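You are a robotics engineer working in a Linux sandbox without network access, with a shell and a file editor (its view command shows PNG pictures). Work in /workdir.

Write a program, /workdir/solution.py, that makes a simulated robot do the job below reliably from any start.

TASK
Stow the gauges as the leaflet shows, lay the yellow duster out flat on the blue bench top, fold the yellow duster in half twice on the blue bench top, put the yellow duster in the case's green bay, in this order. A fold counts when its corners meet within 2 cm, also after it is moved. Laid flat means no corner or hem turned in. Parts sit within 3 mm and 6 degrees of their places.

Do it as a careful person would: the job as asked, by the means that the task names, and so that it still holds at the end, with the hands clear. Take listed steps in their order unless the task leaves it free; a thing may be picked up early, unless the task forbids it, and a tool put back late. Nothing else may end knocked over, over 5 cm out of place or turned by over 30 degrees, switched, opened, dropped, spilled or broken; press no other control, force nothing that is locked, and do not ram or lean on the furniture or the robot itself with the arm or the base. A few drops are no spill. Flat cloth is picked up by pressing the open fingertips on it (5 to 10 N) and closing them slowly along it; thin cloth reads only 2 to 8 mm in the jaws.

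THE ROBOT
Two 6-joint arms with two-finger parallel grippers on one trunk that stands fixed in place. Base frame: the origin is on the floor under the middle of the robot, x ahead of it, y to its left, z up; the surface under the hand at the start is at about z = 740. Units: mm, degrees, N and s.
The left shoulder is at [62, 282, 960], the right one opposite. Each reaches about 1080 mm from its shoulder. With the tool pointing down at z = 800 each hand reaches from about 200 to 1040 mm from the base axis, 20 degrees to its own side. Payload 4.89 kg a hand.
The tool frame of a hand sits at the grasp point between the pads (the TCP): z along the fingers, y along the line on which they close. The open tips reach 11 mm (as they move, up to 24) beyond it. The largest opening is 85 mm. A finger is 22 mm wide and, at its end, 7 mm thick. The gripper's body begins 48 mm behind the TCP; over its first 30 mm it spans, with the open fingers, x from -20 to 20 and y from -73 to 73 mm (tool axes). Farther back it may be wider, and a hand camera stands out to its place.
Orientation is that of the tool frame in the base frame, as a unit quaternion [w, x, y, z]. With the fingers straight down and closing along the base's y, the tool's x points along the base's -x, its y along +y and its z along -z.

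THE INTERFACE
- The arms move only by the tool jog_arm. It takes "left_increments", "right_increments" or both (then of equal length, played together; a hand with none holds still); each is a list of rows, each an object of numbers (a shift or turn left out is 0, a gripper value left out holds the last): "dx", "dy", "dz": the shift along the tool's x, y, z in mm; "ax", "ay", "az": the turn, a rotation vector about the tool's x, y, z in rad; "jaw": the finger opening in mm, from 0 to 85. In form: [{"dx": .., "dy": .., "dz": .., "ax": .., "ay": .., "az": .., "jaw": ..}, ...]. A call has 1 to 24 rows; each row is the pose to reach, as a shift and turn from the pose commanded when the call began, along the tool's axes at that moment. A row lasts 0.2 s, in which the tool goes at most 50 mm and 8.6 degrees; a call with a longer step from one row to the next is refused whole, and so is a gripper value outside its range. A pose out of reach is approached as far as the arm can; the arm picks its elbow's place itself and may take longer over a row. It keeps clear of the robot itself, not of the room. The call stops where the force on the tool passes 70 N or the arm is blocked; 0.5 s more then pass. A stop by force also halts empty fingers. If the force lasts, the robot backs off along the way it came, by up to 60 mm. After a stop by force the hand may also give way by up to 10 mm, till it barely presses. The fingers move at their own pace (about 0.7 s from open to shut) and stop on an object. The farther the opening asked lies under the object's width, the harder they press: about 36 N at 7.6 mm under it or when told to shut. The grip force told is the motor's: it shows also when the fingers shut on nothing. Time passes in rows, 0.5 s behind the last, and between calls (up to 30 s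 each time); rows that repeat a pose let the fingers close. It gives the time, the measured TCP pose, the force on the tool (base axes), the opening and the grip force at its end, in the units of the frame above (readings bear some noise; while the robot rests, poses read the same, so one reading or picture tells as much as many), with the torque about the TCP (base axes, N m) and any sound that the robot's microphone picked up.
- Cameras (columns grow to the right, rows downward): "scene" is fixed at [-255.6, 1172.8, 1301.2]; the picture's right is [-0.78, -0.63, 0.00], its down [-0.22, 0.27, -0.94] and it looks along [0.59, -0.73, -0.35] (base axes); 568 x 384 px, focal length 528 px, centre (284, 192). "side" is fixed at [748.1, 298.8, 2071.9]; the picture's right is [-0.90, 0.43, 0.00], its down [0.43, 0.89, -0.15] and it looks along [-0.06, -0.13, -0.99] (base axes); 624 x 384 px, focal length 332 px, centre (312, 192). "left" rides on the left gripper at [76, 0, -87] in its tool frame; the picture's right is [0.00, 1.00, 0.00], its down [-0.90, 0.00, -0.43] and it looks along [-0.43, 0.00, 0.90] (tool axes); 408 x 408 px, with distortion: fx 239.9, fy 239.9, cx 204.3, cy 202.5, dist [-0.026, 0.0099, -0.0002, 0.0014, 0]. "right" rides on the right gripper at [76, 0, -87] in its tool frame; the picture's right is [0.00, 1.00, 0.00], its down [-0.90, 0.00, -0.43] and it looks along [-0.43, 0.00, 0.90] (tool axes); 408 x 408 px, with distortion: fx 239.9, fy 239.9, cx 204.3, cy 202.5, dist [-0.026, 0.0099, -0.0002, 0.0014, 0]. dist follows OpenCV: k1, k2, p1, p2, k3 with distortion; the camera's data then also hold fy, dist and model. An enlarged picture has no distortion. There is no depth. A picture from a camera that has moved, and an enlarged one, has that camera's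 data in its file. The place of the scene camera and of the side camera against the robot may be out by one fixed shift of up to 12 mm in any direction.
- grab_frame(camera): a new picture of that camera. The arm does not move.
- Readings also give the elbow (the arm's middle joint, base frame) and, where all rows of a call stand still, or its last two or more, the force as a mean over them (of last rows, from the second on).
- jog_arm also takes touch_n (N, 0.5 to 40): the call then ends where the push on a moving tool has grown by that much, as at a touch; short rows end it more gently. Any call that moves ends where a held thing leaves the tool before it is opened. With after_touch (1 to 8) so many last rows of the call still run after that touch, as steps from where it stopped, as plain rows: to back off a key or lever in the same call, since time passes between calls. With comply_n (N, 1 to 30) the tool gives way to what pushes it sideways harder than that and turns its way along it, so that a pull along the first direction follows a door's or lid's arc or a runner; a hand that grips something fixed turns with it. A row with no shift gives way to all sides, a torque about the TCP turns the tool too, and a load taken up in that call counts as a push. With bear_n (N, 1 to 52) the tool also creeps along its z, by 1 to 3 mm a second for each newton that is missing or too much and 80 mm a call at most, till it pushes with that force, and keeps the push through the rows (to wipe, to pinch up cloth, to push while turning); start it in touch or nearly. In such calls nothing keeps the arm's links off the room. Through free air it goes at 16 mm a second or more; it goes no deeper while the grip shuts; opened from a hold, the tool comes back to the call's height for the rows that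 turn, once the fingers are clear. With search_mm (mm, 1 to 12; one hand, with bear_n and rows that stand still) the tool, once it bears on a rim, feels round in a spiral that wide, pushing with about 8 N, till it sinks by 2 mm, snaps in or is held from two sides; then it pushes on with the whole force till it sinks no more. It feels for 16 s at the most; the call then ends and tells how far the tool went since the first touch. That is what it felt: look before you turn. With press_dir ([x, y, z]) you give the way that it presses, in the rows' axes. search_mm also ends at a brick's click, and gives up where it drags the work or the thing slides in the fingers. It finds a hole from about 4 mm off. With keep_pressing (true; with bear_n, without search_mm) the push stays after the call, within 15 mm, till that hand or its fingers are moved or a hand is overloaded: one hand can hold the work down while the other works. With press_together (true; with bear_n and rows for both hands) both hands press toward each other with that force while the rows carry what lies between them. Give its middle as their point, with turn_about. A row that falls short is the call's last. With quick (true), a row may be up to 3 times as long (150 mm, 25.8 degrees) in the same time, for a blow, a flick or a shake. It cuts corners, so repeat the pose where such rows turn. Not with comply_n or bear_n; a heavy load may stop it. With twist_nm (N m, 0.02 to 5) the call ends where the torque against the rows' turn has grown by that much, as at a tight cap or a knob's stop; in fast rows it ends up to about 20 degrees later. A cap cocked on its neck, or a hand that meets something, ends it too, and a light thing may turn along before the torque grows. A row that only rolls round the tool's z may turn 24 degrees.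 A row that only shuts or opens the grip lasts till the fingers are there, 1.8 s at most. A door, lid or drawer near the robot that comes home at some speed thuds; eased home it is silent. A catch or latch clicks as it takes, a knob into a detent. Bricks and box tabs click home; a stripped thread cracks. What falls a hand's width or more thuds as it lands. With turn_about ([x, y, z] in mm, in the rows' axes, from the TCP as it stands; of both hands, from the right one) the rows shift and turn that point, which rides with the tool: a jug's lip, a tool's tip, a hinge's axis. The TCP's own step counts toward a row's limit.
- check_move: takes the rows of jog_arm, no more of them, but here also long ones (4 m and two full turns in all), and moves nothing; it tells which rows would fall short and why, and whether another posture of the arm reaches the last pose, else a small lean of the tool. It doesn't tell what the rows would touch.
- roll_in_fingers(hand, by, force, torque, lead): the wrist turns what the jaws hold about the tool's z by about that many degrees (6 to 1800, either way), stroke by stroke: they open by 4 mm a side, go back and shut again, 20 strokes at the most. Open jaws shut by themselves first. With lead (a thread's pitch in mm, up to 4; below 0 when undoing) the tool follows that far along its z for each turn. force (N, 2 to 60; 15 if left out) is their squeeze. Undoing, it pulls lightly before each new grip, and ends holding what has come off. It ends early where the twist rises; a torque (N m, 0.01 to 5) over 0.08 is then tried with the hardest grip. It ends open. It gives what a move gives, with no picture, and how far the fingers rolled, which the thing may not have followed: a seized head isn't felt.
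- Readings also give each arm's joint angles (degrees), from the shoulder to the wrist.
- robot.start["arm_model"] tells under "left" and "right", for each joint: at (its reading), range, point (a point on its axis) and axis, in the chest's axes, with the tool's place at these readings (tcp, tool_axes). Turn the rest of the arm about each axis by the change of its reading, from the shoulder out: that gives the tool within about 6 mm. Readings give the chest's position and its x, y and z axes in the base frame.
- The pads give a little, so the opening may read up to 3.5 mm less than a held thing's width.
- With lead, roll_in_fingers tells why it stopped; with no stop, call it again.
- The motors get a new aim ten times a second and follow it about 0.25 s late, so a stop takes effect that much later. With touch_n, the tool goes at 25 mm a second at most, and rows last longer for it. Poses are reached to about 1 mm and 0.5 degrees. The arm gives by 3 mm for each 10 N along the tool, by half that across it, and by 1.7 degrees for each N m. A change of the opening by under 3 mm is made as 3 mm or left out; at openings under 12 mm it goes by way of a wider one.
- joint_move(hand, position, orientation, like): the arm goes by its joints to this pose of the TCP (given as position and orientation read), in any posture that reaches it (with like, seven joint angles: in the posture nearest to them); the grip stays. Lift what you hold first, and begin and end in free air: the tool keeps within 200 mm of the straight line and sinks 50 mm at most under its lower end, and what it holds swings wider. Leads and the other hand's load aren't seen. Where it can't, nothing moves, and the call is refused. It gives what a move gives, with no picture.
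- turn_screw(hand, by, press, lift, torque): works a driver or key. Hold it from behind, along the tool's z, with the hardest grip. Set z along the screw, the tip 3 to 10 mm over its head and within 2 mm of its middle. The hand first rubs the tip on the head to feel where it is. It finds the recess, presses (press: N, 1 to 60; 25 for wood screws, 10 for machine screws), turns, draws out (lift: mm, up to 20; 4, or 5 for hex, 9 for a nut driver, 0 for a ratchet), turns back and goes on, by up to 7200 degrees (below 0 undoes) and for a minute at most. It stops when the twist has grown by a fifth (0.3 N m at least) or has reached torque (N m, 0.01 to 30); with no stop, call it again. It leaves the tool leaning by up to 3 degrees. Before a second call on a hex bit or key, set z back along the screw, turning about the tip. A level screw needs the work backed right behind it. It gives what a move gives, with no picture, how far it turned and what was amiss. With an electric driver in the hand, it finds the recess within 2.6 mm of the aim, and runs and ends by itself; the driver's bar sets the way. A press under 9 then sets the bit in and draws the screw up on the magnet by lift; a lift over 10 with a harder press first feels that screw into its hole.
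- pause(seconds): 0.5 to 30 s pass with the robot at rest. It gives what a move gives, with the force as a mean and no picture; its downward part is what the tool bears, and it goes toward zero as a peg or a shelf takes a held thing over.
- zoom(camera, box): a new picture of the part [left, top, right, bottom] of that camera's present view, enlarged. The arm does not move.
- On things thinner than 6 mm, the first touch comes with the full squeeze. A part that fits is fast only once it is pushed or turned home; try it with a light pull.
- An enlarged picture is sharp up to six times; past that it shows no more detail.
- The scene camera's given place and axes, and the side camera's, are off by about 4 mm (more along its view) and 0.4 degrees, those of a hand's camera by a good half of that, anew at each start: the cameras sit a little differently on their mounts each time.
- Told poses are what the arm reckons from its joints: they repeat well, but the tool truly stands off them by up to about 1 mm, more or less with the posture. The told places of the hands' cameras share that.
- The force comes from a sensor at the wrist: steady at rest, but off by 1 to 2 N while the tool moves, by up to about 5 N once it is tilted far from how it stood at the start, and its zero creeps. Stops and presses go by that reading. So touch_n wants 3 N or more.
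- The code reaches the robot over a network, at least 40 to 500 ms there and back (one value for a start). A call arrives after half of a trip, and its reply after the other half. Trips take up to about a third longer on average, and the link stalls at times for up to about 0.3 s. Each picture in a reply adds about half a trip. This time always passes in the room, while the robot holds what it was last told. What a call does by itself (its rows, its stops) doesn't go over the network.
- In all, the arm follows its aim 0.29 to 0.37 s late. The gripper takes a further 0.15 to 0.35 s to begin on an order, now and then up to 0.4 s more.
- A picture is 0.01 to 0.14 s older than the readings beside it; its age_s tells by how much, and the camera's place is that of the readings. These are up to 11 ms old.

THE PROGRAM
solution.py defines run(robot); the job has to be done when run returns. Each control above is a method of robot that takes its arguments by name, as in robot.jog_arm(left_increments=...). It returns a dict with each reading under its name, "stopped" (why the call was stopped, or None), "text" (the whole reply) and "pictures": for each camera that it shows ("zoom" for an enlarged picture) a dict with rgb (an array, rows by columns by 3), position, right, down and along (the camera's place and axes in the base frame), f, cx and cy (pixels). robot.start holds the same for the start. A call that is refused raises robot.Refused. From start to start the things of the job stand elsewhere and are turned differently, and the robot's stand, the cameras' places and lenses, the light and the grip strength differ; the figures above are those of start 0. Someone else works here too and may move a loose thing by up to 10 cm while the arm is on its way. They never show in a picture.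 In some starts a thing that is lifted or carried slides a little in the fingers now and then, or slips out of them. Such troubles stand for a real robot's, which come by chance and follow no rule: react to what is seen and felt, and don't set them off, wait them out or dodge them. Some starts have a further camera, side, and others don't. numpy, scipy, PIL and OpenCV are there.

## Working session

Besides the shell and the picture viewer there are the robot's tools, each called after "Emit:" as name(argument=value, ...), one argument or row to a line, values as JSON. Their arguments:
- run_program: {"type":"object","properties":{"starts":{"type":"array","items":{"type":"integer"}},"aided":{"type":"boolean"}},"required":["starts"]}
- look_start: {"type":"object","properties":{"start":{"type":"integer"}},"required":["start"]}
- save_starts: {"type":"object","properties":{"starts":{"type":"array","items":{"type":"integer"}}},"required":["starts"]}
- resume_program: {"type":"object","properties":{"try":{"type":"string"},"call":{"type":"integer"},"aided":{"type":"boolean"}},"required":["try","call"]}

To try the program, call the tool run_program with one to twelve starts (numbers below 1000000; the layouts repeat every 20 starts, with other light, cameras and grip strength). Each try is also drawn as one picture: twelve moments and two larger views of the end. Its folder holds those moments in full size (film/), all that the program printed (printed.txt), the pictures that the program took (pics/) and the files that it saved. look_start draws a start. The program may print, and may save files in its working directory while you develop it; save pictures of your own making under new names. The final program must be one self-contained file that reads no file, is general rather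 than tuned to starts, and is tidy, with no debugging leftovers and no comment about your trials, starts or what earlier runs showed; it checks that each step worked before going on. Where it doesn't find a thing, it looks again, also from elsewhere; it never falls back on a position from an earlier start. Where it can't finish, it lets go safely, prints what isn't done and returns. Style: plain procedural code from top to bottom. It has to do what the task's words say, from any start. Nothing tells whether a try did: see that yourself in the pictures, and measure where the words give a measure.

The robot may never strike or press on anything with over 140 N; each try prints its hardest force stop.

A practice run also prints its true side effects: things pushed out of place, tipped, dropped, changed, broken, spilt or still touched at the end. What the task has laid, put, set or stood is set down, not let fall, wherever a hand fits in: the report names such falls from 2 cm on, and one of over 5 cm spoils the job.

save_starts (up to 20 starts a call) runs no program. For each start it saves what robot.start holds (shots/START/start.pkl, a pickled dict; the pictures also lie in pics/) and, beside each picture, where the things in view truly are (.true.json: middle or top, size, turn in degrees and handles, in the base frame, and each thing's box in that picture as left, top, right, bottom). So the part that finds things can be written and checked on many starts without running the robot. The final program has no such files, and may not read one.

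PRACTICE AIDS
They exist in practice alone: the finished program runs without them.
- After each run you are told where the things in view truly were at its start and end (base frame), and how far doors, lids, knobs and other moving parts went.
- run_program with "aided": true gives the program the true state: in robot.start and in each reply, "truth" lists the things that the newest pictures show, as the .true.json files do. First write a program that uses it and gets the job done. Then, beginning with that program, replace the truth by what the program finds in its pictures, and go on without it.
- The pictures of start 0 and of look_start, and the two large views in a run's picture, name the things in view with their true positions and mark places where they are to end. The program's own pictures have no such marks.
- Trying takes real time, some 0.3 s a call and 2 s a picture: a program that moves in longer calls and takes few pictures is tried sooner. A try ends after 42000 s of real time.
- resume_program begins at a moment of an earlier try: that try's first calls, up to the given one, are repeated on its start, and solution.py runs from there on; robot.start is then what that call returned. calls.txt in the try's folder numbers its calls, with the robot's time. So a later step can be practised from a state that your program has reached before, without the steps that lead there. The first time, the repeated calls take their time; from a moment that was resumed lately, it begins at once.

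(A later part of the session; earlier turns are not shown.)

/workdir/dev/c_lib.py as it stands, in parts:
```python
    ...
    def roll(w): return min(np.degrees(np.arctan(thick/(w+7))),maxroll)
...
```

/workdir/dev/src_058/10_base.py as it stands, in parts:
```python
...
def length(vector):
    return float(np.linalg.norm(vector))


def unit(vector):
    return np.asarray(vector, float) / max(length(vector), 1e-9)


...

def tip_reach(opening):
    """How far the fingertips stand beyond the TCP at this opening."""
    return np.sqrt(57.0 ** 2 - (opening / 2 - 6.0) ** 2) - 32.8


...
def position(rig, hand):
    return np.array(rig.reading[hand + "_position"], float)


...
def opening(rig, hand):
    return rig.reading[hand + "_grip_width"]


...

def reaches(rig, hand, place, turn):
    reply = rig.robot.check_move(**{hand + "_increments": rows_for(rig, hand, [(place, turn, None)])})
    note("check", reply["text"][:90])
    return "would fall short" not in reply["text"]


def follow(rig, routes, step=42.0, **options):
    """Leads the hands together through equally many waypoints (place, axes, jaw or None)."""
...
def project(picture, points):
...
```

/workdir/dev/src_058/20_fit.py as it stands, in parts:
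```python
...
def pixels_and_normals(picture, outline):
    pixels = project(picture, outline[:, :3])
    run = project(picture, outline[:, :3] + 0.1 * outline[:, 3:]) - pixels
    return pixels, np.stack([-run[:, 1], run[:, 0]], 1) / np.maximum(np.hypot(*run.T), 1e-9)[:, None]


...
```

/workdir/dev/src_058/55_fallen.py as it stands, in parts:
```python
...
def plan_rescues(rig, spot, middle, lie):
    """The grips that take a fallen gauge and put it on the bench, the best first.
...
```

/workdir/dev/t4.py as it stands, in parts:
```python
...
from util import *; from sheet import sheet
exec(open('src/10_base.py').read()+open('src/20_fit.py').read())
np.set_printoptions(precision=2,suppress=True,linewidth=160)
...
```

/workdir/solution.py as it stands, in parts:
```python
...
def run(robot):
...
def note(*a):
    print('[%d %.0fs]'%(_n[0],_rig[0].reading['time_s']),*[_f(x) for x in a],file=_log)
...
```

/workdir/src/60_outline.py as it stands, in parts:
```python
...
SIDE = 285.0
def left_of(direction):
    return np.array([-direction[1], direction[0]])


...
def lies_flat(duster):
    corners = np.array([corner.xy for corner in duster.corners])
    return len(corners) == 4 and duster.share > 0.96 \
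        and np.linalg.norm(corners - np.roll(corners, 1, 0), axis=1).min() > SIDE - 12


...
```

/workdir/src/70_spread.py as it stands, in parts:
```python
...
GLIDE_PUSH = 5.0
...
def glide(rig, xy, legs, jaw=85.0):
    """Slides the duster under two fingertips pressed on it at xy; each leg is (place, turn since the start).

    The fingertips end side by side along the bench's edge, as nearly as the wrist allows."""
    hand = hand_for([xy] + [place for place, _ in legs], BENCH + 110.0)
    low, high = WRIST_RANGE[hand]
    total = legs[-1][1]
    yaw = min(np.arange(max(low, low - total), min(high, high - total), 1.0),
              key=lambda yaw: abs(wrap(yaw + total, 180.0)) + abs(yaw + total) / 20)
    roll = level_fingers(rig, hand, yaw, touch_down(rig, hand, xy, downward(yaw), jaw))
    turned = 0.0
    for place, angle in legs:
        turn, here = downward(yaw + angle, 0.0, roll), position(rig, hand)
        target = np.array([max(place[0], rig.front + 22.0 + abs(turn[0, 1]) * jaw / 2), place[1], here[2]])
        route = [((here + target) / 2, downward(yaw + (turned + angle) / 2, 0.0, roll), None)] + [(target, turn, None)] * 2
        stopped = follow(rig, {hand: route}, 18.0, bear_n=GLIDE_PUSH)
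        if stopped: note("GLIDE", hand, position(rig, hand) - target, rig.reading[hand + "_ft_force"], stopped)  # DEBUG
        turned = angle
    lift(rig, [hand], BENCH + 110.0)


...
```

```bash
cd /workdir && cat src/55_fallen.py src/58_stow.py; cat dev/brief.py
```

```text
# ---------------------------------------------------------------- gauges that have fallen
# A fallen gauge's pose is its middle and its axes, the lie.

RESCUE_LIFT = 90.0


def drums(name):
    """The cylinders (radius, low, high) that make up a round gauge."""
    kind = GAUGES[name]
    return [(kind.radius, 0.0, 21.5), (7.5, 26.0, 43.5)] if kind.shape == "plug" else [(kind.radius, 0.3, kind.height - 0.3)]


def within(name, points):
    """Which of the points, in the gauge's own frame, lie well inside it."""
    x, y, z = np.moveaxis(points, -1, 0)
    if GAUGES[name].shape == "vee":
        return (np.abs(x) < 17.6) & (np.abs(y) < 13.6) & (z > 0.4) & (z < np.minimum(29.6, 16.4 + 1.15 * np.abs(y)))
    return np.any([(np.hypot(x, y) < radius - 0.4) & (z > low + 0.3) & (z < high - 0.3)
                   for radius, low, high in drums(name)], axis=0)


def fallen_outline(picture, name, middle, lie):
    """The edges that the picture shows of a gauge in any pose, in the base frame."""
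    kind = GAUGES[name]
    foot = middle - lie[:, 2] * kind.height / 2
    eye = lie.T @ (picture["position"] - foot)
    if kind.shape == "vee":
        profile = [(-14, 0), (14, 0), (14, 30), (11.45, 30), (0, 17), (-11.45, 30), (-14, 30)]
        edges = [line((-18, *corner), (18, *corner), 3.0) for corner in profile]
        edges += [line((x, *profile[k - 1]), (x, *profile[k]), 3.0) for x in (-18, 18) for k in (0, 1, 2, 4, 5)]
    else:
        edges = [edge for radius, low, high in drums(name) for edge in
                 (arc(radius, low, spacing=3.0), arc(radius, high, spacing=3.0), flanks(radius, low, high, bearing(eye)))]
        if kind.shape == "ring":
            edges += [arc(kind.radius - 7.45, z, spacing=3.0) for z in (0.0, kind.height)]
    edges = np.vstack(edges)
    sight = edges[:, None, :3] + np.geomspace(1.0, 40.0, 14)[:, None] * unit(eye)
    edges = edges[~within(name, sight).any(1)]
    return np.hstack([edges[:, :3] @ lie.T + foot, edges[:, 3:] @ lie.T])


def oddness(rig, pictures, points):
    """For each of the points, how much of what the pictures show round it is a loose thing, from 0 to 1."""
    grid = make_grid(points[:, :2].min(0) - 60.0, points[:, :2].max(0) + 60.0, 1.0)
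    maps = [cv2.GaussianBlur(odd_patches(rig, picture, grid)[0].astype(np.float32), (0, 0), 6.0) for picture in pictures]
    return np.mean([read_grid(grid, odd, on_spot_level(picture, points)) for picture, odd in zip(pictures, maps)], axis=0)


def rough_poses(pictures, name, near, shifts, priors):
    """The poses, with one edge of the gauge level and its middle shifted from near, that fit the pictures best."""
    fields = [edge_field(picture, 0.9 * pixels_per_mm(picture, near)) for picture in pictures]
    planes = [np.linalg.svd([near - picture["position"]])[2][1:] for picture in pictures]
    cells = [np.unique(np.round(shifts @ plane.T / 2), axis=0, return_inverse=True) for plane in planes]
    found = []
    for axis in np.eye(3)[:1 + (GAUGES[name].shape == "vee")]:
        for tilt in np.arange(0.0, 181.0, 15.0):
            for yaw in np.arange(0.0, 360.0, 15.0) if tilt % 180 or axis[1] else [0.0]:
                lie = spin(UP, yaw) @ spin(axis, tilt)
                scores = priors + np.mean([
                    match(picture, field, fallen_outline(picture, name, near, lie), 2 * steps @ plane)[index.ravel()]
                    for picture, field, plane, (steps, index) in zip(pictures, fields, planes, cells)], axis=0)
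                found.append((scores.max(), near + shifts[scores.argmax()], lie))
    return [pose[1:] for pose in sorted(found, key=lambda pose: -pose[0])[:14]]


def fit_fallen(rig, pictures, names, xy):
    """The score, name, middle and lie of the gauge that fits the pictures best round the point."""
    near, steps = at_height(xy, BENCH + 28.0), np.arange(-24.0, 24.1, 1.5)
    shifts = np.stack(np.meshgrid(steps, steps, steps), -1).reshape(-1, 3)
    priors = 0.3 * oddness(rig, pictures, near + shifts)
    shifts, priors = shifts[priors >= 0.4 * priors.max()], priors[priors >= 0.4 * priors.max()]
    fields = [edge_field(picture, 1.3) for picture in pictures]
    fits = []
    for name in names:
        for middle, lie in rough_poses(pictures, name, near, shifts, priors):
            for reaches in ((10.0, 6.0), (4.0, 2.0)):
                outlines = [fallen_outline(picture, name, middle, lie) for picture in pictures]

                def views_of(values):
                    turn = spin(values[3:], 1.0)
                    return [(picture, np.hstack([(outline[:, :3] - middle) @ turn.T + middle + values[:3],
                                                 outline[:, 3:] @ turn.T])) for picture, outline in zip(pictures, outlines)]

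                values, _ = refine(pictures, views_of, np.zeros(6), reaches)
                middle, lie = middle + values[:3], spin(values[3:], 1.0) @ lie
            score = np.mean([match(picture, field, fallen_outline(picture, name, middle, lie))[0]
                             for picture, field in zip(pictures, fields)])
            fits.append((float(score), name, middle, lie))
    return max(fits, key=lambda fit: fit[0])


def ways_to_grip(name, lie):
    """For each way to grip the fallen gauge: the level line along which the jaws close, the width there,
    the grip's place along the gauge's axis from its middle, and half its height when it lies."""
    kind = GAUGES[name]
    if kind.shape == "vee":
        return [(lie[:, k], width, -2.0, half) for k, width, half in ((0, 36.0, 14.0), (1, 28.0, 18.0)) if abs(lie[2, k]) < 0.5]
    lines = [np.cross(lie[:, 2], UP)] if abs(lie[2, 2]) < 0.98 else [at_height(heading(way), 0.0) for way in range(0, 180, 15)]
    places = {"plug": ((15.0, 13.0), (2 * kind.radius, -11.0)), "ring": ((kind.grip, 0.0),),
              "cylinder": ((kind.grip, -11.0), (kind.grip, 0.0), (kind.grip, 11.0))}[kind.shape]
    return [(across, width, along, kind.radius) for across in lines for width, along in places]


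def plan_rescues(rig, spot, middle, lie):
    """The grips that take a fallen gauge and put it on the bench, the best first.

    The hand swings about the line of its jaws in between: to stand the gauge up where it can, else to lay it."""
    name, kind = spot.name, GAUGES[spot.name]
    rests = ((0.0, 0), (90.0, 1), (-90.0, 1), (180.0, 0 if kind.shape in ("ring", "cylinder") else 2))
    grips = []
    for (across, width, along, half), side, pitch, depth in product(
            ways_to_grip(name, lie), (-90.0, 90.0), np.arange(-45.0, 46.0, 15.0), (9.0, 4.5, 1.0, -2.0)):
        yaw = wrap(bearing(across) + side)
        turn, hull = downward(yaw, pitch), hand_hull(width + 10.0)
        place = middle + along * lie[:, 2] + (depth - tip_reach(width)) * turn[:, 2]
        shut = place + hand_hull(width + 1.0) @ turn.T + np.arange(0.0, 40.0, 5.0)[:, None, None] * UP
        room = room_round(rig, place + hull @ turn.T, spot)
        if room < -4.0 or within(name, (shut - middle) @ lie + kind.height / 2 * UP).any():
            continue
        tilt = np.degrees(np.arctan2(lie[:2, 2] @ heading(yaw), lie[2, 2]))
        for (rest, turns_left), hand in product(rests, HANDS):
            last = pitch + wrap(rest - tilt)
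            foot = turn.T @ (middle - place) - downward(0.0, last)[2] * (half if turns_left == 1 else kind.height / 2)
            if abs(last) < 52 and ((hull - foot) @ downward(0.0, last)[2]).min() > 2.0 \
                    and WRIST_RANGE[hand][0] < yaw < WRIST_RANGE[hand][1] and stretch(hand, place + RESCUE_LIFT * UP, turn) < 0.965:
                merit = 3 * min(room, 4.0) + min(room, 12.0) - 22 * turns_left + 5 * (hand == "right") + depth / 2 \
                    - (abs(pitch) + abs(last) + max(-pitch, 0.0)) / 20 - abs(yaw) / 60
                grips.append(SimpleNamespace(name=name, hand=hand, place=place, turn=turn, width=width, yaw=yaw, pitch=last,
                                             foot=foot, lie=downward(0.0, last).T, fallen=True, merit=merit))
    return sorted(grips, key=lambda grip: -grip.merit)


def rescue(rig, spot):
    """Measures from four sides how a gauge lies that does not stand on the bench, and takes it to a free place."""
    pictures = []
    for offset in ((60.0, 0.0), (30.0, 110.0), (-70.0, 0.0), (30.0, -110.0)):
        hand = hover_over(rig, spot.xy + offset)
        if hand:
            pictures.append(take_closeup(rig, hand, at_height(spot.xy, SPOT_LEVEL), 62.0))
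    names = [name for name in unstowed(rig) if name == spot.name or (GAUGES[name].shape == "plug") == spot.red]
    if not names or len(pictures) < 2:
        return
    score, name, middle, lie = fit_fallen(rig, pictures, names, spot.xy)
    note("fallen", name, score, middle, lie[:, 2])
    show("fallen", pictures[1], fallen_outline(pictures[1], name, middle, lie))
    if score < 0.42:
        return
    spot.name, spot.xy = name, middle[:2]
    held = next((grip for grip in plan_rescues(rig, spot, middle, lie)[:40] if reaches(rig, grip.hand, grip.place, grip.turn)), None)
    note("rescue", held and (held.hand, held.yaw, float(np.degrees(np.arccos(-held.turn[2, 2]))), held.pitch, held.width, held.merit))
    if held and close_on(rig, held, RESCUE_LIFT):
        forget(rig, spot)
        follow(rig, {held.hand: [(held.place + RESCUE_LIFT * UP, turn, None) for turn in (held.turn, downward(held.yaw))]}, 25.0)
        set_down(rig, held)


# ---------------------------------------------------------------- following the leaflet

def check_seats(rig):
    """Looks at the deck, and strikes the seats that show no gauge off the list of the filled ones."""
    go_to(rig, "right", at_height(on_case(rig, (140.0, 0.0)), BENCH + 165.0), downward(), 85.0)
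    picture = take_closeup(rig, "right", at_height(on_case(rig, (100.0, 0.0)), BENCH + DECK), 115.0)
    field = edge_field(picture, 1.3)
    outlines = []  # DEBUG
    for name, kind in GAUGES.items():
        for seat in kind.seats:

            def outline_of(pose):
                outline = standing_outline(picture, name, pose, kind.foot)
                return outline[outline[:, 2] > BENCH + DECK + 1.0]

            score, pose = search(picture, field, outline_of, on_case(rig, seat), 3.0, 0.5, [rig.case[2] + 90.0])
            note("seat", name, score, pose[:2] - on_case(rig, seat))
            outlines.append(outline_of(pose))  # DEBUG
            if score < 0.55 and seat in rig.filled:
                rig.filled.remove(seat)
    show("seats", picture, np.vstack(outlines))


def unstowed(rig, shapes=sum(LEAFLET_STEPS, ())):
    return [name for name, kind in GAUGES.items()
            if kind.shape in shapes and any(seat not in rig.filled for seat in kind.seats)]


def stow_step(rig, shapes):
    """Stows the gauges of one of the leaflet's steps."""
    surveys = rig.surveys
    for _ in range(40):
        wanted = unstowed(rig, shapes)
        if not wanted or rig.surveys > surveys + 4:
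            break
        likely = [spot for spot in rig.loose if spot.misses < 2
                  and (spot.name in wanted if spot.name else spot.red == ("plug" in shapes))]
        if not likely:
            find_everything(rig)
            continue
        spot = min(likely, key=lambda spot: (spot.misses, spot.name is None, spot.xy[1] * (1 if "ring" in shapes else -1)))
        if not inspect(rig, spot):
            forget(rig, spot)
        elif not spot.stands:
            spot.misses += 1
            rescue(rig, spot)
        elif spot.name in wanted:
            held = take_gauge(rig, spot)
            if held is None:
                spot.misses += 1
            elif not (held.direct and insert(rig, held)):
                set_down(rig, held)


def stow_gauges(rig):
    for _ in range(2):
        for shapes in LEAFLET_STEPS:
            stow_step(rig, shapes)
        check_seats(rig)
        if not unstowed(rig):
            return
    raise Stuck("not stowed: " + ", ".join(unstowed(rig)))


import sys,re,glob
for d in sorted(glob.glob(f'runs/{sys.argv[1]}_start*')):
    out=[]
    for l in open(d+'/log.txt'):
        m=re.match(r'\[(\d+) (\d+)s\] +(.*)',l)
        if not m: continue
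        n,t,x=m.groups(); w=x.split()
        if w[0]=='duster':
            s=re.search(r'share ([\d.]+) (\w+) (\d) ?(FLAT)?',x)
            if s.group(2)=='whole': out.append(s.group(1)[1:]+('F' if s.group(4) else ''))
        elif w[0] in('comb','pull','square','shake'): out.append(w[0][0].upper() if w[0]!='shake' else 'SHAKE')
        elif w[0]=='LOST': out.append(f'lost({w[1][0]}{w[2][0]})')
        elif w[0]=='fallen': out.append(f'fallen({w[3]})')
        elif w[0]=='jut': out.append('j')
        elif w[0]=='CYCLE': out.append(f'\n   [{n}]')
        elif w[0]=='holding': 
            if min(map(float,w[1:]))<2.0 or max(map(float,w[1:]))>5: out.append('h'+'/'.join(w[1:]))
        elif w[0] in('SHAKE','PACKET','STUCK','GRIP','ENTRY','CARRY','GLIDE','END','pinched','in') : out.append(f'[{n}]'+re.sub(r' +',' ',x)[:70])
        elif w[0]=='survey': out.append('survey')
    print(d[5:],t+'s',' '.join(out))
```

```bash
cd /workdir && ls runs | tail -40 && time python3 dev/t22.py 058 062 2>&1 | tail -5
```

```text
054_start96
054_start98
055_start98
056_start98
057_start1
057_start11
057_start13
057_start15
057_start2
057_start6
057_start7
057_start9
058_start101
058_start104
058_start107
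058_start112
058_start114
058_start115
058_start117
058_start119
059_start112
060_start112
061_start120
061_start122
061_start123
061_start126
061_start129
061_start130
062_start141
062_start143
062_start145
062_start146
062_start148
062_start149
062_start151
062_start152
062_start153
062_start156
062_start158
062_start162
119:262 sh0.963 s275 d7.5 c101 F 0.98 | 115:242 sh0.983 s276 d6.7 c6 F 1.0 | 162:339 sh0.973 s276 d5.5 c35 F  | 152:237 sh0.945 s275 d5.3 c67 F  | 104:286 sh0.991 s279 d5.1 c13 F 1.0 | 145:315 sh0.976 s280 d5.0 c0 F  | 156:302 sh0.984 s279 d4.8 c33 F  | 117:259 sh0.975 s278 d4.2 c53 F 0.99 | 107:265 sh0.960 s278 d3.9 c36 F 0.99 | 158:207 sh0.991 s281 d3.8 c27 F  | 141:306 sh1.005 s282 d3.6 c57 F  | 151:285 sh1.024 s285 d3.5 c8 F  | 114:333 sh1.008 s283 d3.4 c17 F 1.0 | 143:587 sh0.984 s280 d3.4 c0 F  | 149:360 sh0.990 s281 d3.2 c10 F  | 146:237 sh0.985 s280 d3.0 c50 F  | 148:254 sh0.980 s277 d2.2 c0 F  | 153:250 sh0.987 s280 d2.1 c0 F 
real	0m10.324s
user	0m9.808s
sys	0m0.756s
```

```bash
cd /workdir && cp -r src dev/src_062b && python3 - <<'E'
import re
def sub(f,a,b,n=1):
    s=open(f).read(); assert s.count(a)>=1,(f,a); open(f,'w').write(s.replace(a,b) if n==0 else s.replace(a,b,n))
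sub('src/60_outline.py','''    corners = np.array([corner.xy for corner in duster.corners])
    return len(corners) == 4 and duster.share > 0.96 \\
        and np.linalg.norm(corners - np.roll(corners, 1, 0), axis=1).min() > SIDE - 12
''','''    """Whether all four corners show, with straight hems of their full length between them."""
    if len(duster.corners) != 4 or duster.share < 0.95:
        return False
    corners = np.array([corner.xy for corner in duster.corners])
    hems = np.roll(corners, -1, 0) - corners
    dents = np.min([(duster.outline - corner) @ left_of(unit(hem)) for corner, hem in zip(corners, hems)], axis=0)
    return min(map(length, hems)) > SIDE - 12.0 and dents.max() < 7.0
''')
sub('src/10_base.py','''def tip_reach(opening):
    """How far the fingertips stand beyond the TCP at this opening."""
    return np.sqrt(57.0 ** 2 - (opening / 2 - 6.0) ** 2) - 32.8''','''def tip_reach(jaw):
    """How far the fingertips stand beyond the TCP at this opening."""
    return np.sqrt(57.0 ** 2 - (jaw / 2 - 6.0) ** 2) - 32.8''')
sub('src/20_fit.py','''    run = project(picture, outline[:, :3] + 0.1 * outline[:, 3:]) - pixels
    return pixels, np.stack([-run[:, 1], run[:, 0]], 1) / np.maximum(np.hypot(*run.T), 1e-9)[:, None]''','''    along = project(picture, outline[:, :3] + 0.1 * outline[:, 3:]) - pixels
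    return pixels, np.stack([-along[:, 1], along[:, 0]], 1) / np.maximum(np.hypot(*along.T), 1e-9)[:, None]''')
sub('src/10_base.py','def reaches(rig, hand, place, turn):','def can_reach(rig, hand, place, turn):')
sub('src/55_fallen.py','''    held = next((grip for grip in plan_rescues(rig, spot, middle, lie)[:40] if reaches(rig, grip.hand, grip.place, grip.turn)), None)
''','''    grips = plan_rescues(rig, spot, middle, lie)[:40]
    held = next((grip for grip in grips if can_reach(rig, grip.hand, grip.place, grip.turn)), None)
''')
sub('src/70_spread.py','''        stopped = follow(rig, {hand: route}, 18.0, bear_n=GLIDE_PUSH)
        if stopped: note("GLIDE", hand, position(rig, hand) - target, rig.reading[hand + "_ft_force"], stopped)  # DEBUG
''','''        follow(rig, {hand: route}, 18.0, bear_n=GLIDE_PUSH)
        if rig.reading["stopped"] or length(position(rig, hand) - target) > 14: note("GLIDE", hand, position(rig, hand) - target, rig.reading[hand + "_ft_force"], rig.reading["stopped"])  # DEBUG
''')
E
python3 dev/final.py; awk 'length>120 {print FILENAME": "FNR": "length": "$0}' solution.py
```

```text
unused: set()
long lines 10 max 135 lines 1807
solution.py: 180: 124:             routes[hand] = [(in_reach(hand, at_height(here, top), turn), turn, None) for top in (min(here[2] + 45.0, z), z)]
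solution.py: 407: 123:                 corners = [(seat[0] + 14.4 * a, seat[1] + 18.4 * b, DECK) for a, b in ((1, 1), (1, -1), (-1, -1), (-1, 1))]
solution.py: 449: 122:     return np.max([0.9 * (LEAFLET_LEAN * z - x), x - LEAFLET_DEPTH, np.abs(y) - LEAFLET_HALF, z - LEAFLET_HEIGHT], axis=0)
solution.py: 551: 125:     return sum(test(image * seen[..., None]) & seen for image, seen in views) / np.maximum(sum(seen for _, seen in views), 1)
solution.py: 625: 133:     odd = red | usable & (blueness < 0.55 * usual - 0.03) & ~(case & ndimage.binary_dilation(wooden | is_green(image), iterations=2))
solution.py: 715: 121:     sections = ((0, 11, 0), (0, 11, 7), (12, 11, 0), (12, 11, 8), (25, 11, 11), (36, 14, 22), (50, 18, 36), (75, 20, 45))
solution.py: 730: 123:     return float(np.min([np.where(height < top + 0.8, gap, 99.0) for gap, top in obstacles] + [leaflet_gaps(rig, points)]))
solution.py: 749: 123:     start, end = in_reach(hand, at_height(here, max(here[2], level)), frame), in_reach(hand, at_height(place, level), turn)
solution.py: 867: 128:                 merit = 3 * min(room, 4.0) + min(room, 12.0) + 14 * direct + pitch / 8 - abs(yaw) / 45 - 3 * (width > kind.grip)
solution.py: 879: 125:         if stretch(hand, place, downward()) < 0.965 and leaflet_gaps(rig, place + hand_hull(85.0) @ downward().T).min() > 18:
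solution.py: 936: 123:         return refine([picture], lambda shift: [(picture, shifted(shift))], start, (6.0, 4.0, 2.5), np.array(stiffness))[0]
solution.py: 999: 126:     merit = np.minimum(gap, 70.0) - np.maximum(beyond, 0.0) - 0.03 * np.linalg.norm(grid.xy - position(rig, hand)[:2], axis=2)
solution.py: 1046: 121:         if follow(rig, {"right": [(at_height(home, position(rig, "right")[2]), turn, None), (entry, turn, None)]}, 20.0):
solution.py: 1067: 125:     return [(kind.radius, 0.0, 21.5), (7.5, 26.0, 43.5)] if kind.shape == "plug" else [(kind.radius, 0.3, kind.height - 0.3)]
solution.py: 1090: 122:                  (arc(radius, low, spacing=3.0), arc(radius, high, spacing=3.0), flanks(radius, low, high, bearing(eye)))]
solution.py: 1102: 121:     maps = [cv2.GaussianBlur(odd_patches(rig, picture, grid)[0].astype(np.float32), (0, 0), 6.0) for picture in pictures]
solution.py: 1103: 122:     return np.mean([read_grid(grid, odd, on_spot_level(picture, points)) for picture, odd in zip(pictures, maps)], axis=0)
solution.py: 1139: 124:                                                  outline[:, 3:] @ turn.T])) for picture, outline in zip(pictures, outlines)]
solution.py: 1154: 128:         return [(lie[:, k], width, -2.0, half) for k, width, half in ((0, 36.0, 14.0), (1, 28.0, 18.0)) if abs(lie[2, k]) < 0.5]
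solution.py: 1155: 127:     lines = [np.cross(lie[:, 2], UP)] if abs(lie[2, 2]) < 0.98 else [at_height(heading(way), 0.0) for way in range(0, 180, 15)]
solution.py: 1182: 132:                     and WRIST_RANGE[hand][0] < yaw < WRIST_RANGE[hand][1] and stretch(hand, place + RESCUE_LIFT * UP, turn) < 0.965:
solution.py: 1185: 124:                 grips.append(SimpleNamespace(name=name, hand=hand, place=place, turn=turn, width=width, yaw=yaw, pitch=last,
solution.py: 1208: 129:         follow(rig, {held.hand: [(held.place + RESCUE_LIFT * UP, turn, None) for turn in (held.turn, downward(held.yaw))]}, 25.0)
solution.py: 1248: 123:         spot = min(likely, key=lambda spot: (spot.misses, spot.name is None, spot.xy[1] * (1 if "ring" in shapes else -1)))
solution.py: 1342: 121:                            whole=not (ndimage.binary_dilation(mask, iterations=4) & ~ndimage.binary_erosion(seen)).any())
solution.py: 1487: 123:         route = [((here + target) / 2, downward(yaw + (turned + angle) / 2, 0.0, roll), None)] + [(target, turn, None)] * 2
solution.py: 1518: 129:         routes[hand] = [(xy + 19.0 * sign * way + 32.0 * left_of(way), downward(bearing(sign * way), -12.0)) for xy, way in ends]
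solution.py: 1520: 125:     lead(rig, {hand: [tips_at(xy, z, turn, jaw) for z in (900.0, BENCH + 25.0)] for hand, ((xy, turn), _) in routes.items()})
solution.py: 1646: 129:     lead(rig, by_hand([station(hold, xy + sweep * away, z + 32.0 * rise + 30.0 - sweep / 2, tilt * (1 - sweep / 120), 32.0, yaw),
solution.py: 1666: 135:                 station(hold, edge + [x, 0.0], z, tilt) for x, z, tilt in ((-55, 925, 10), (-55, 845, 20), (0, 830, 35), (60, 800, 40))
solution.py: 1683: 125:     """Scoops up the end that juts over the bench's edge and takes it by its faces; tells whether all its layers are held."""
solution.py: 1736: 121:     end = np.array([far - (start[0] - near) - 11.0, y + (far - near) / 2 * np.sin(np.radians(wrap(strip.angle, 180.0)))])
```

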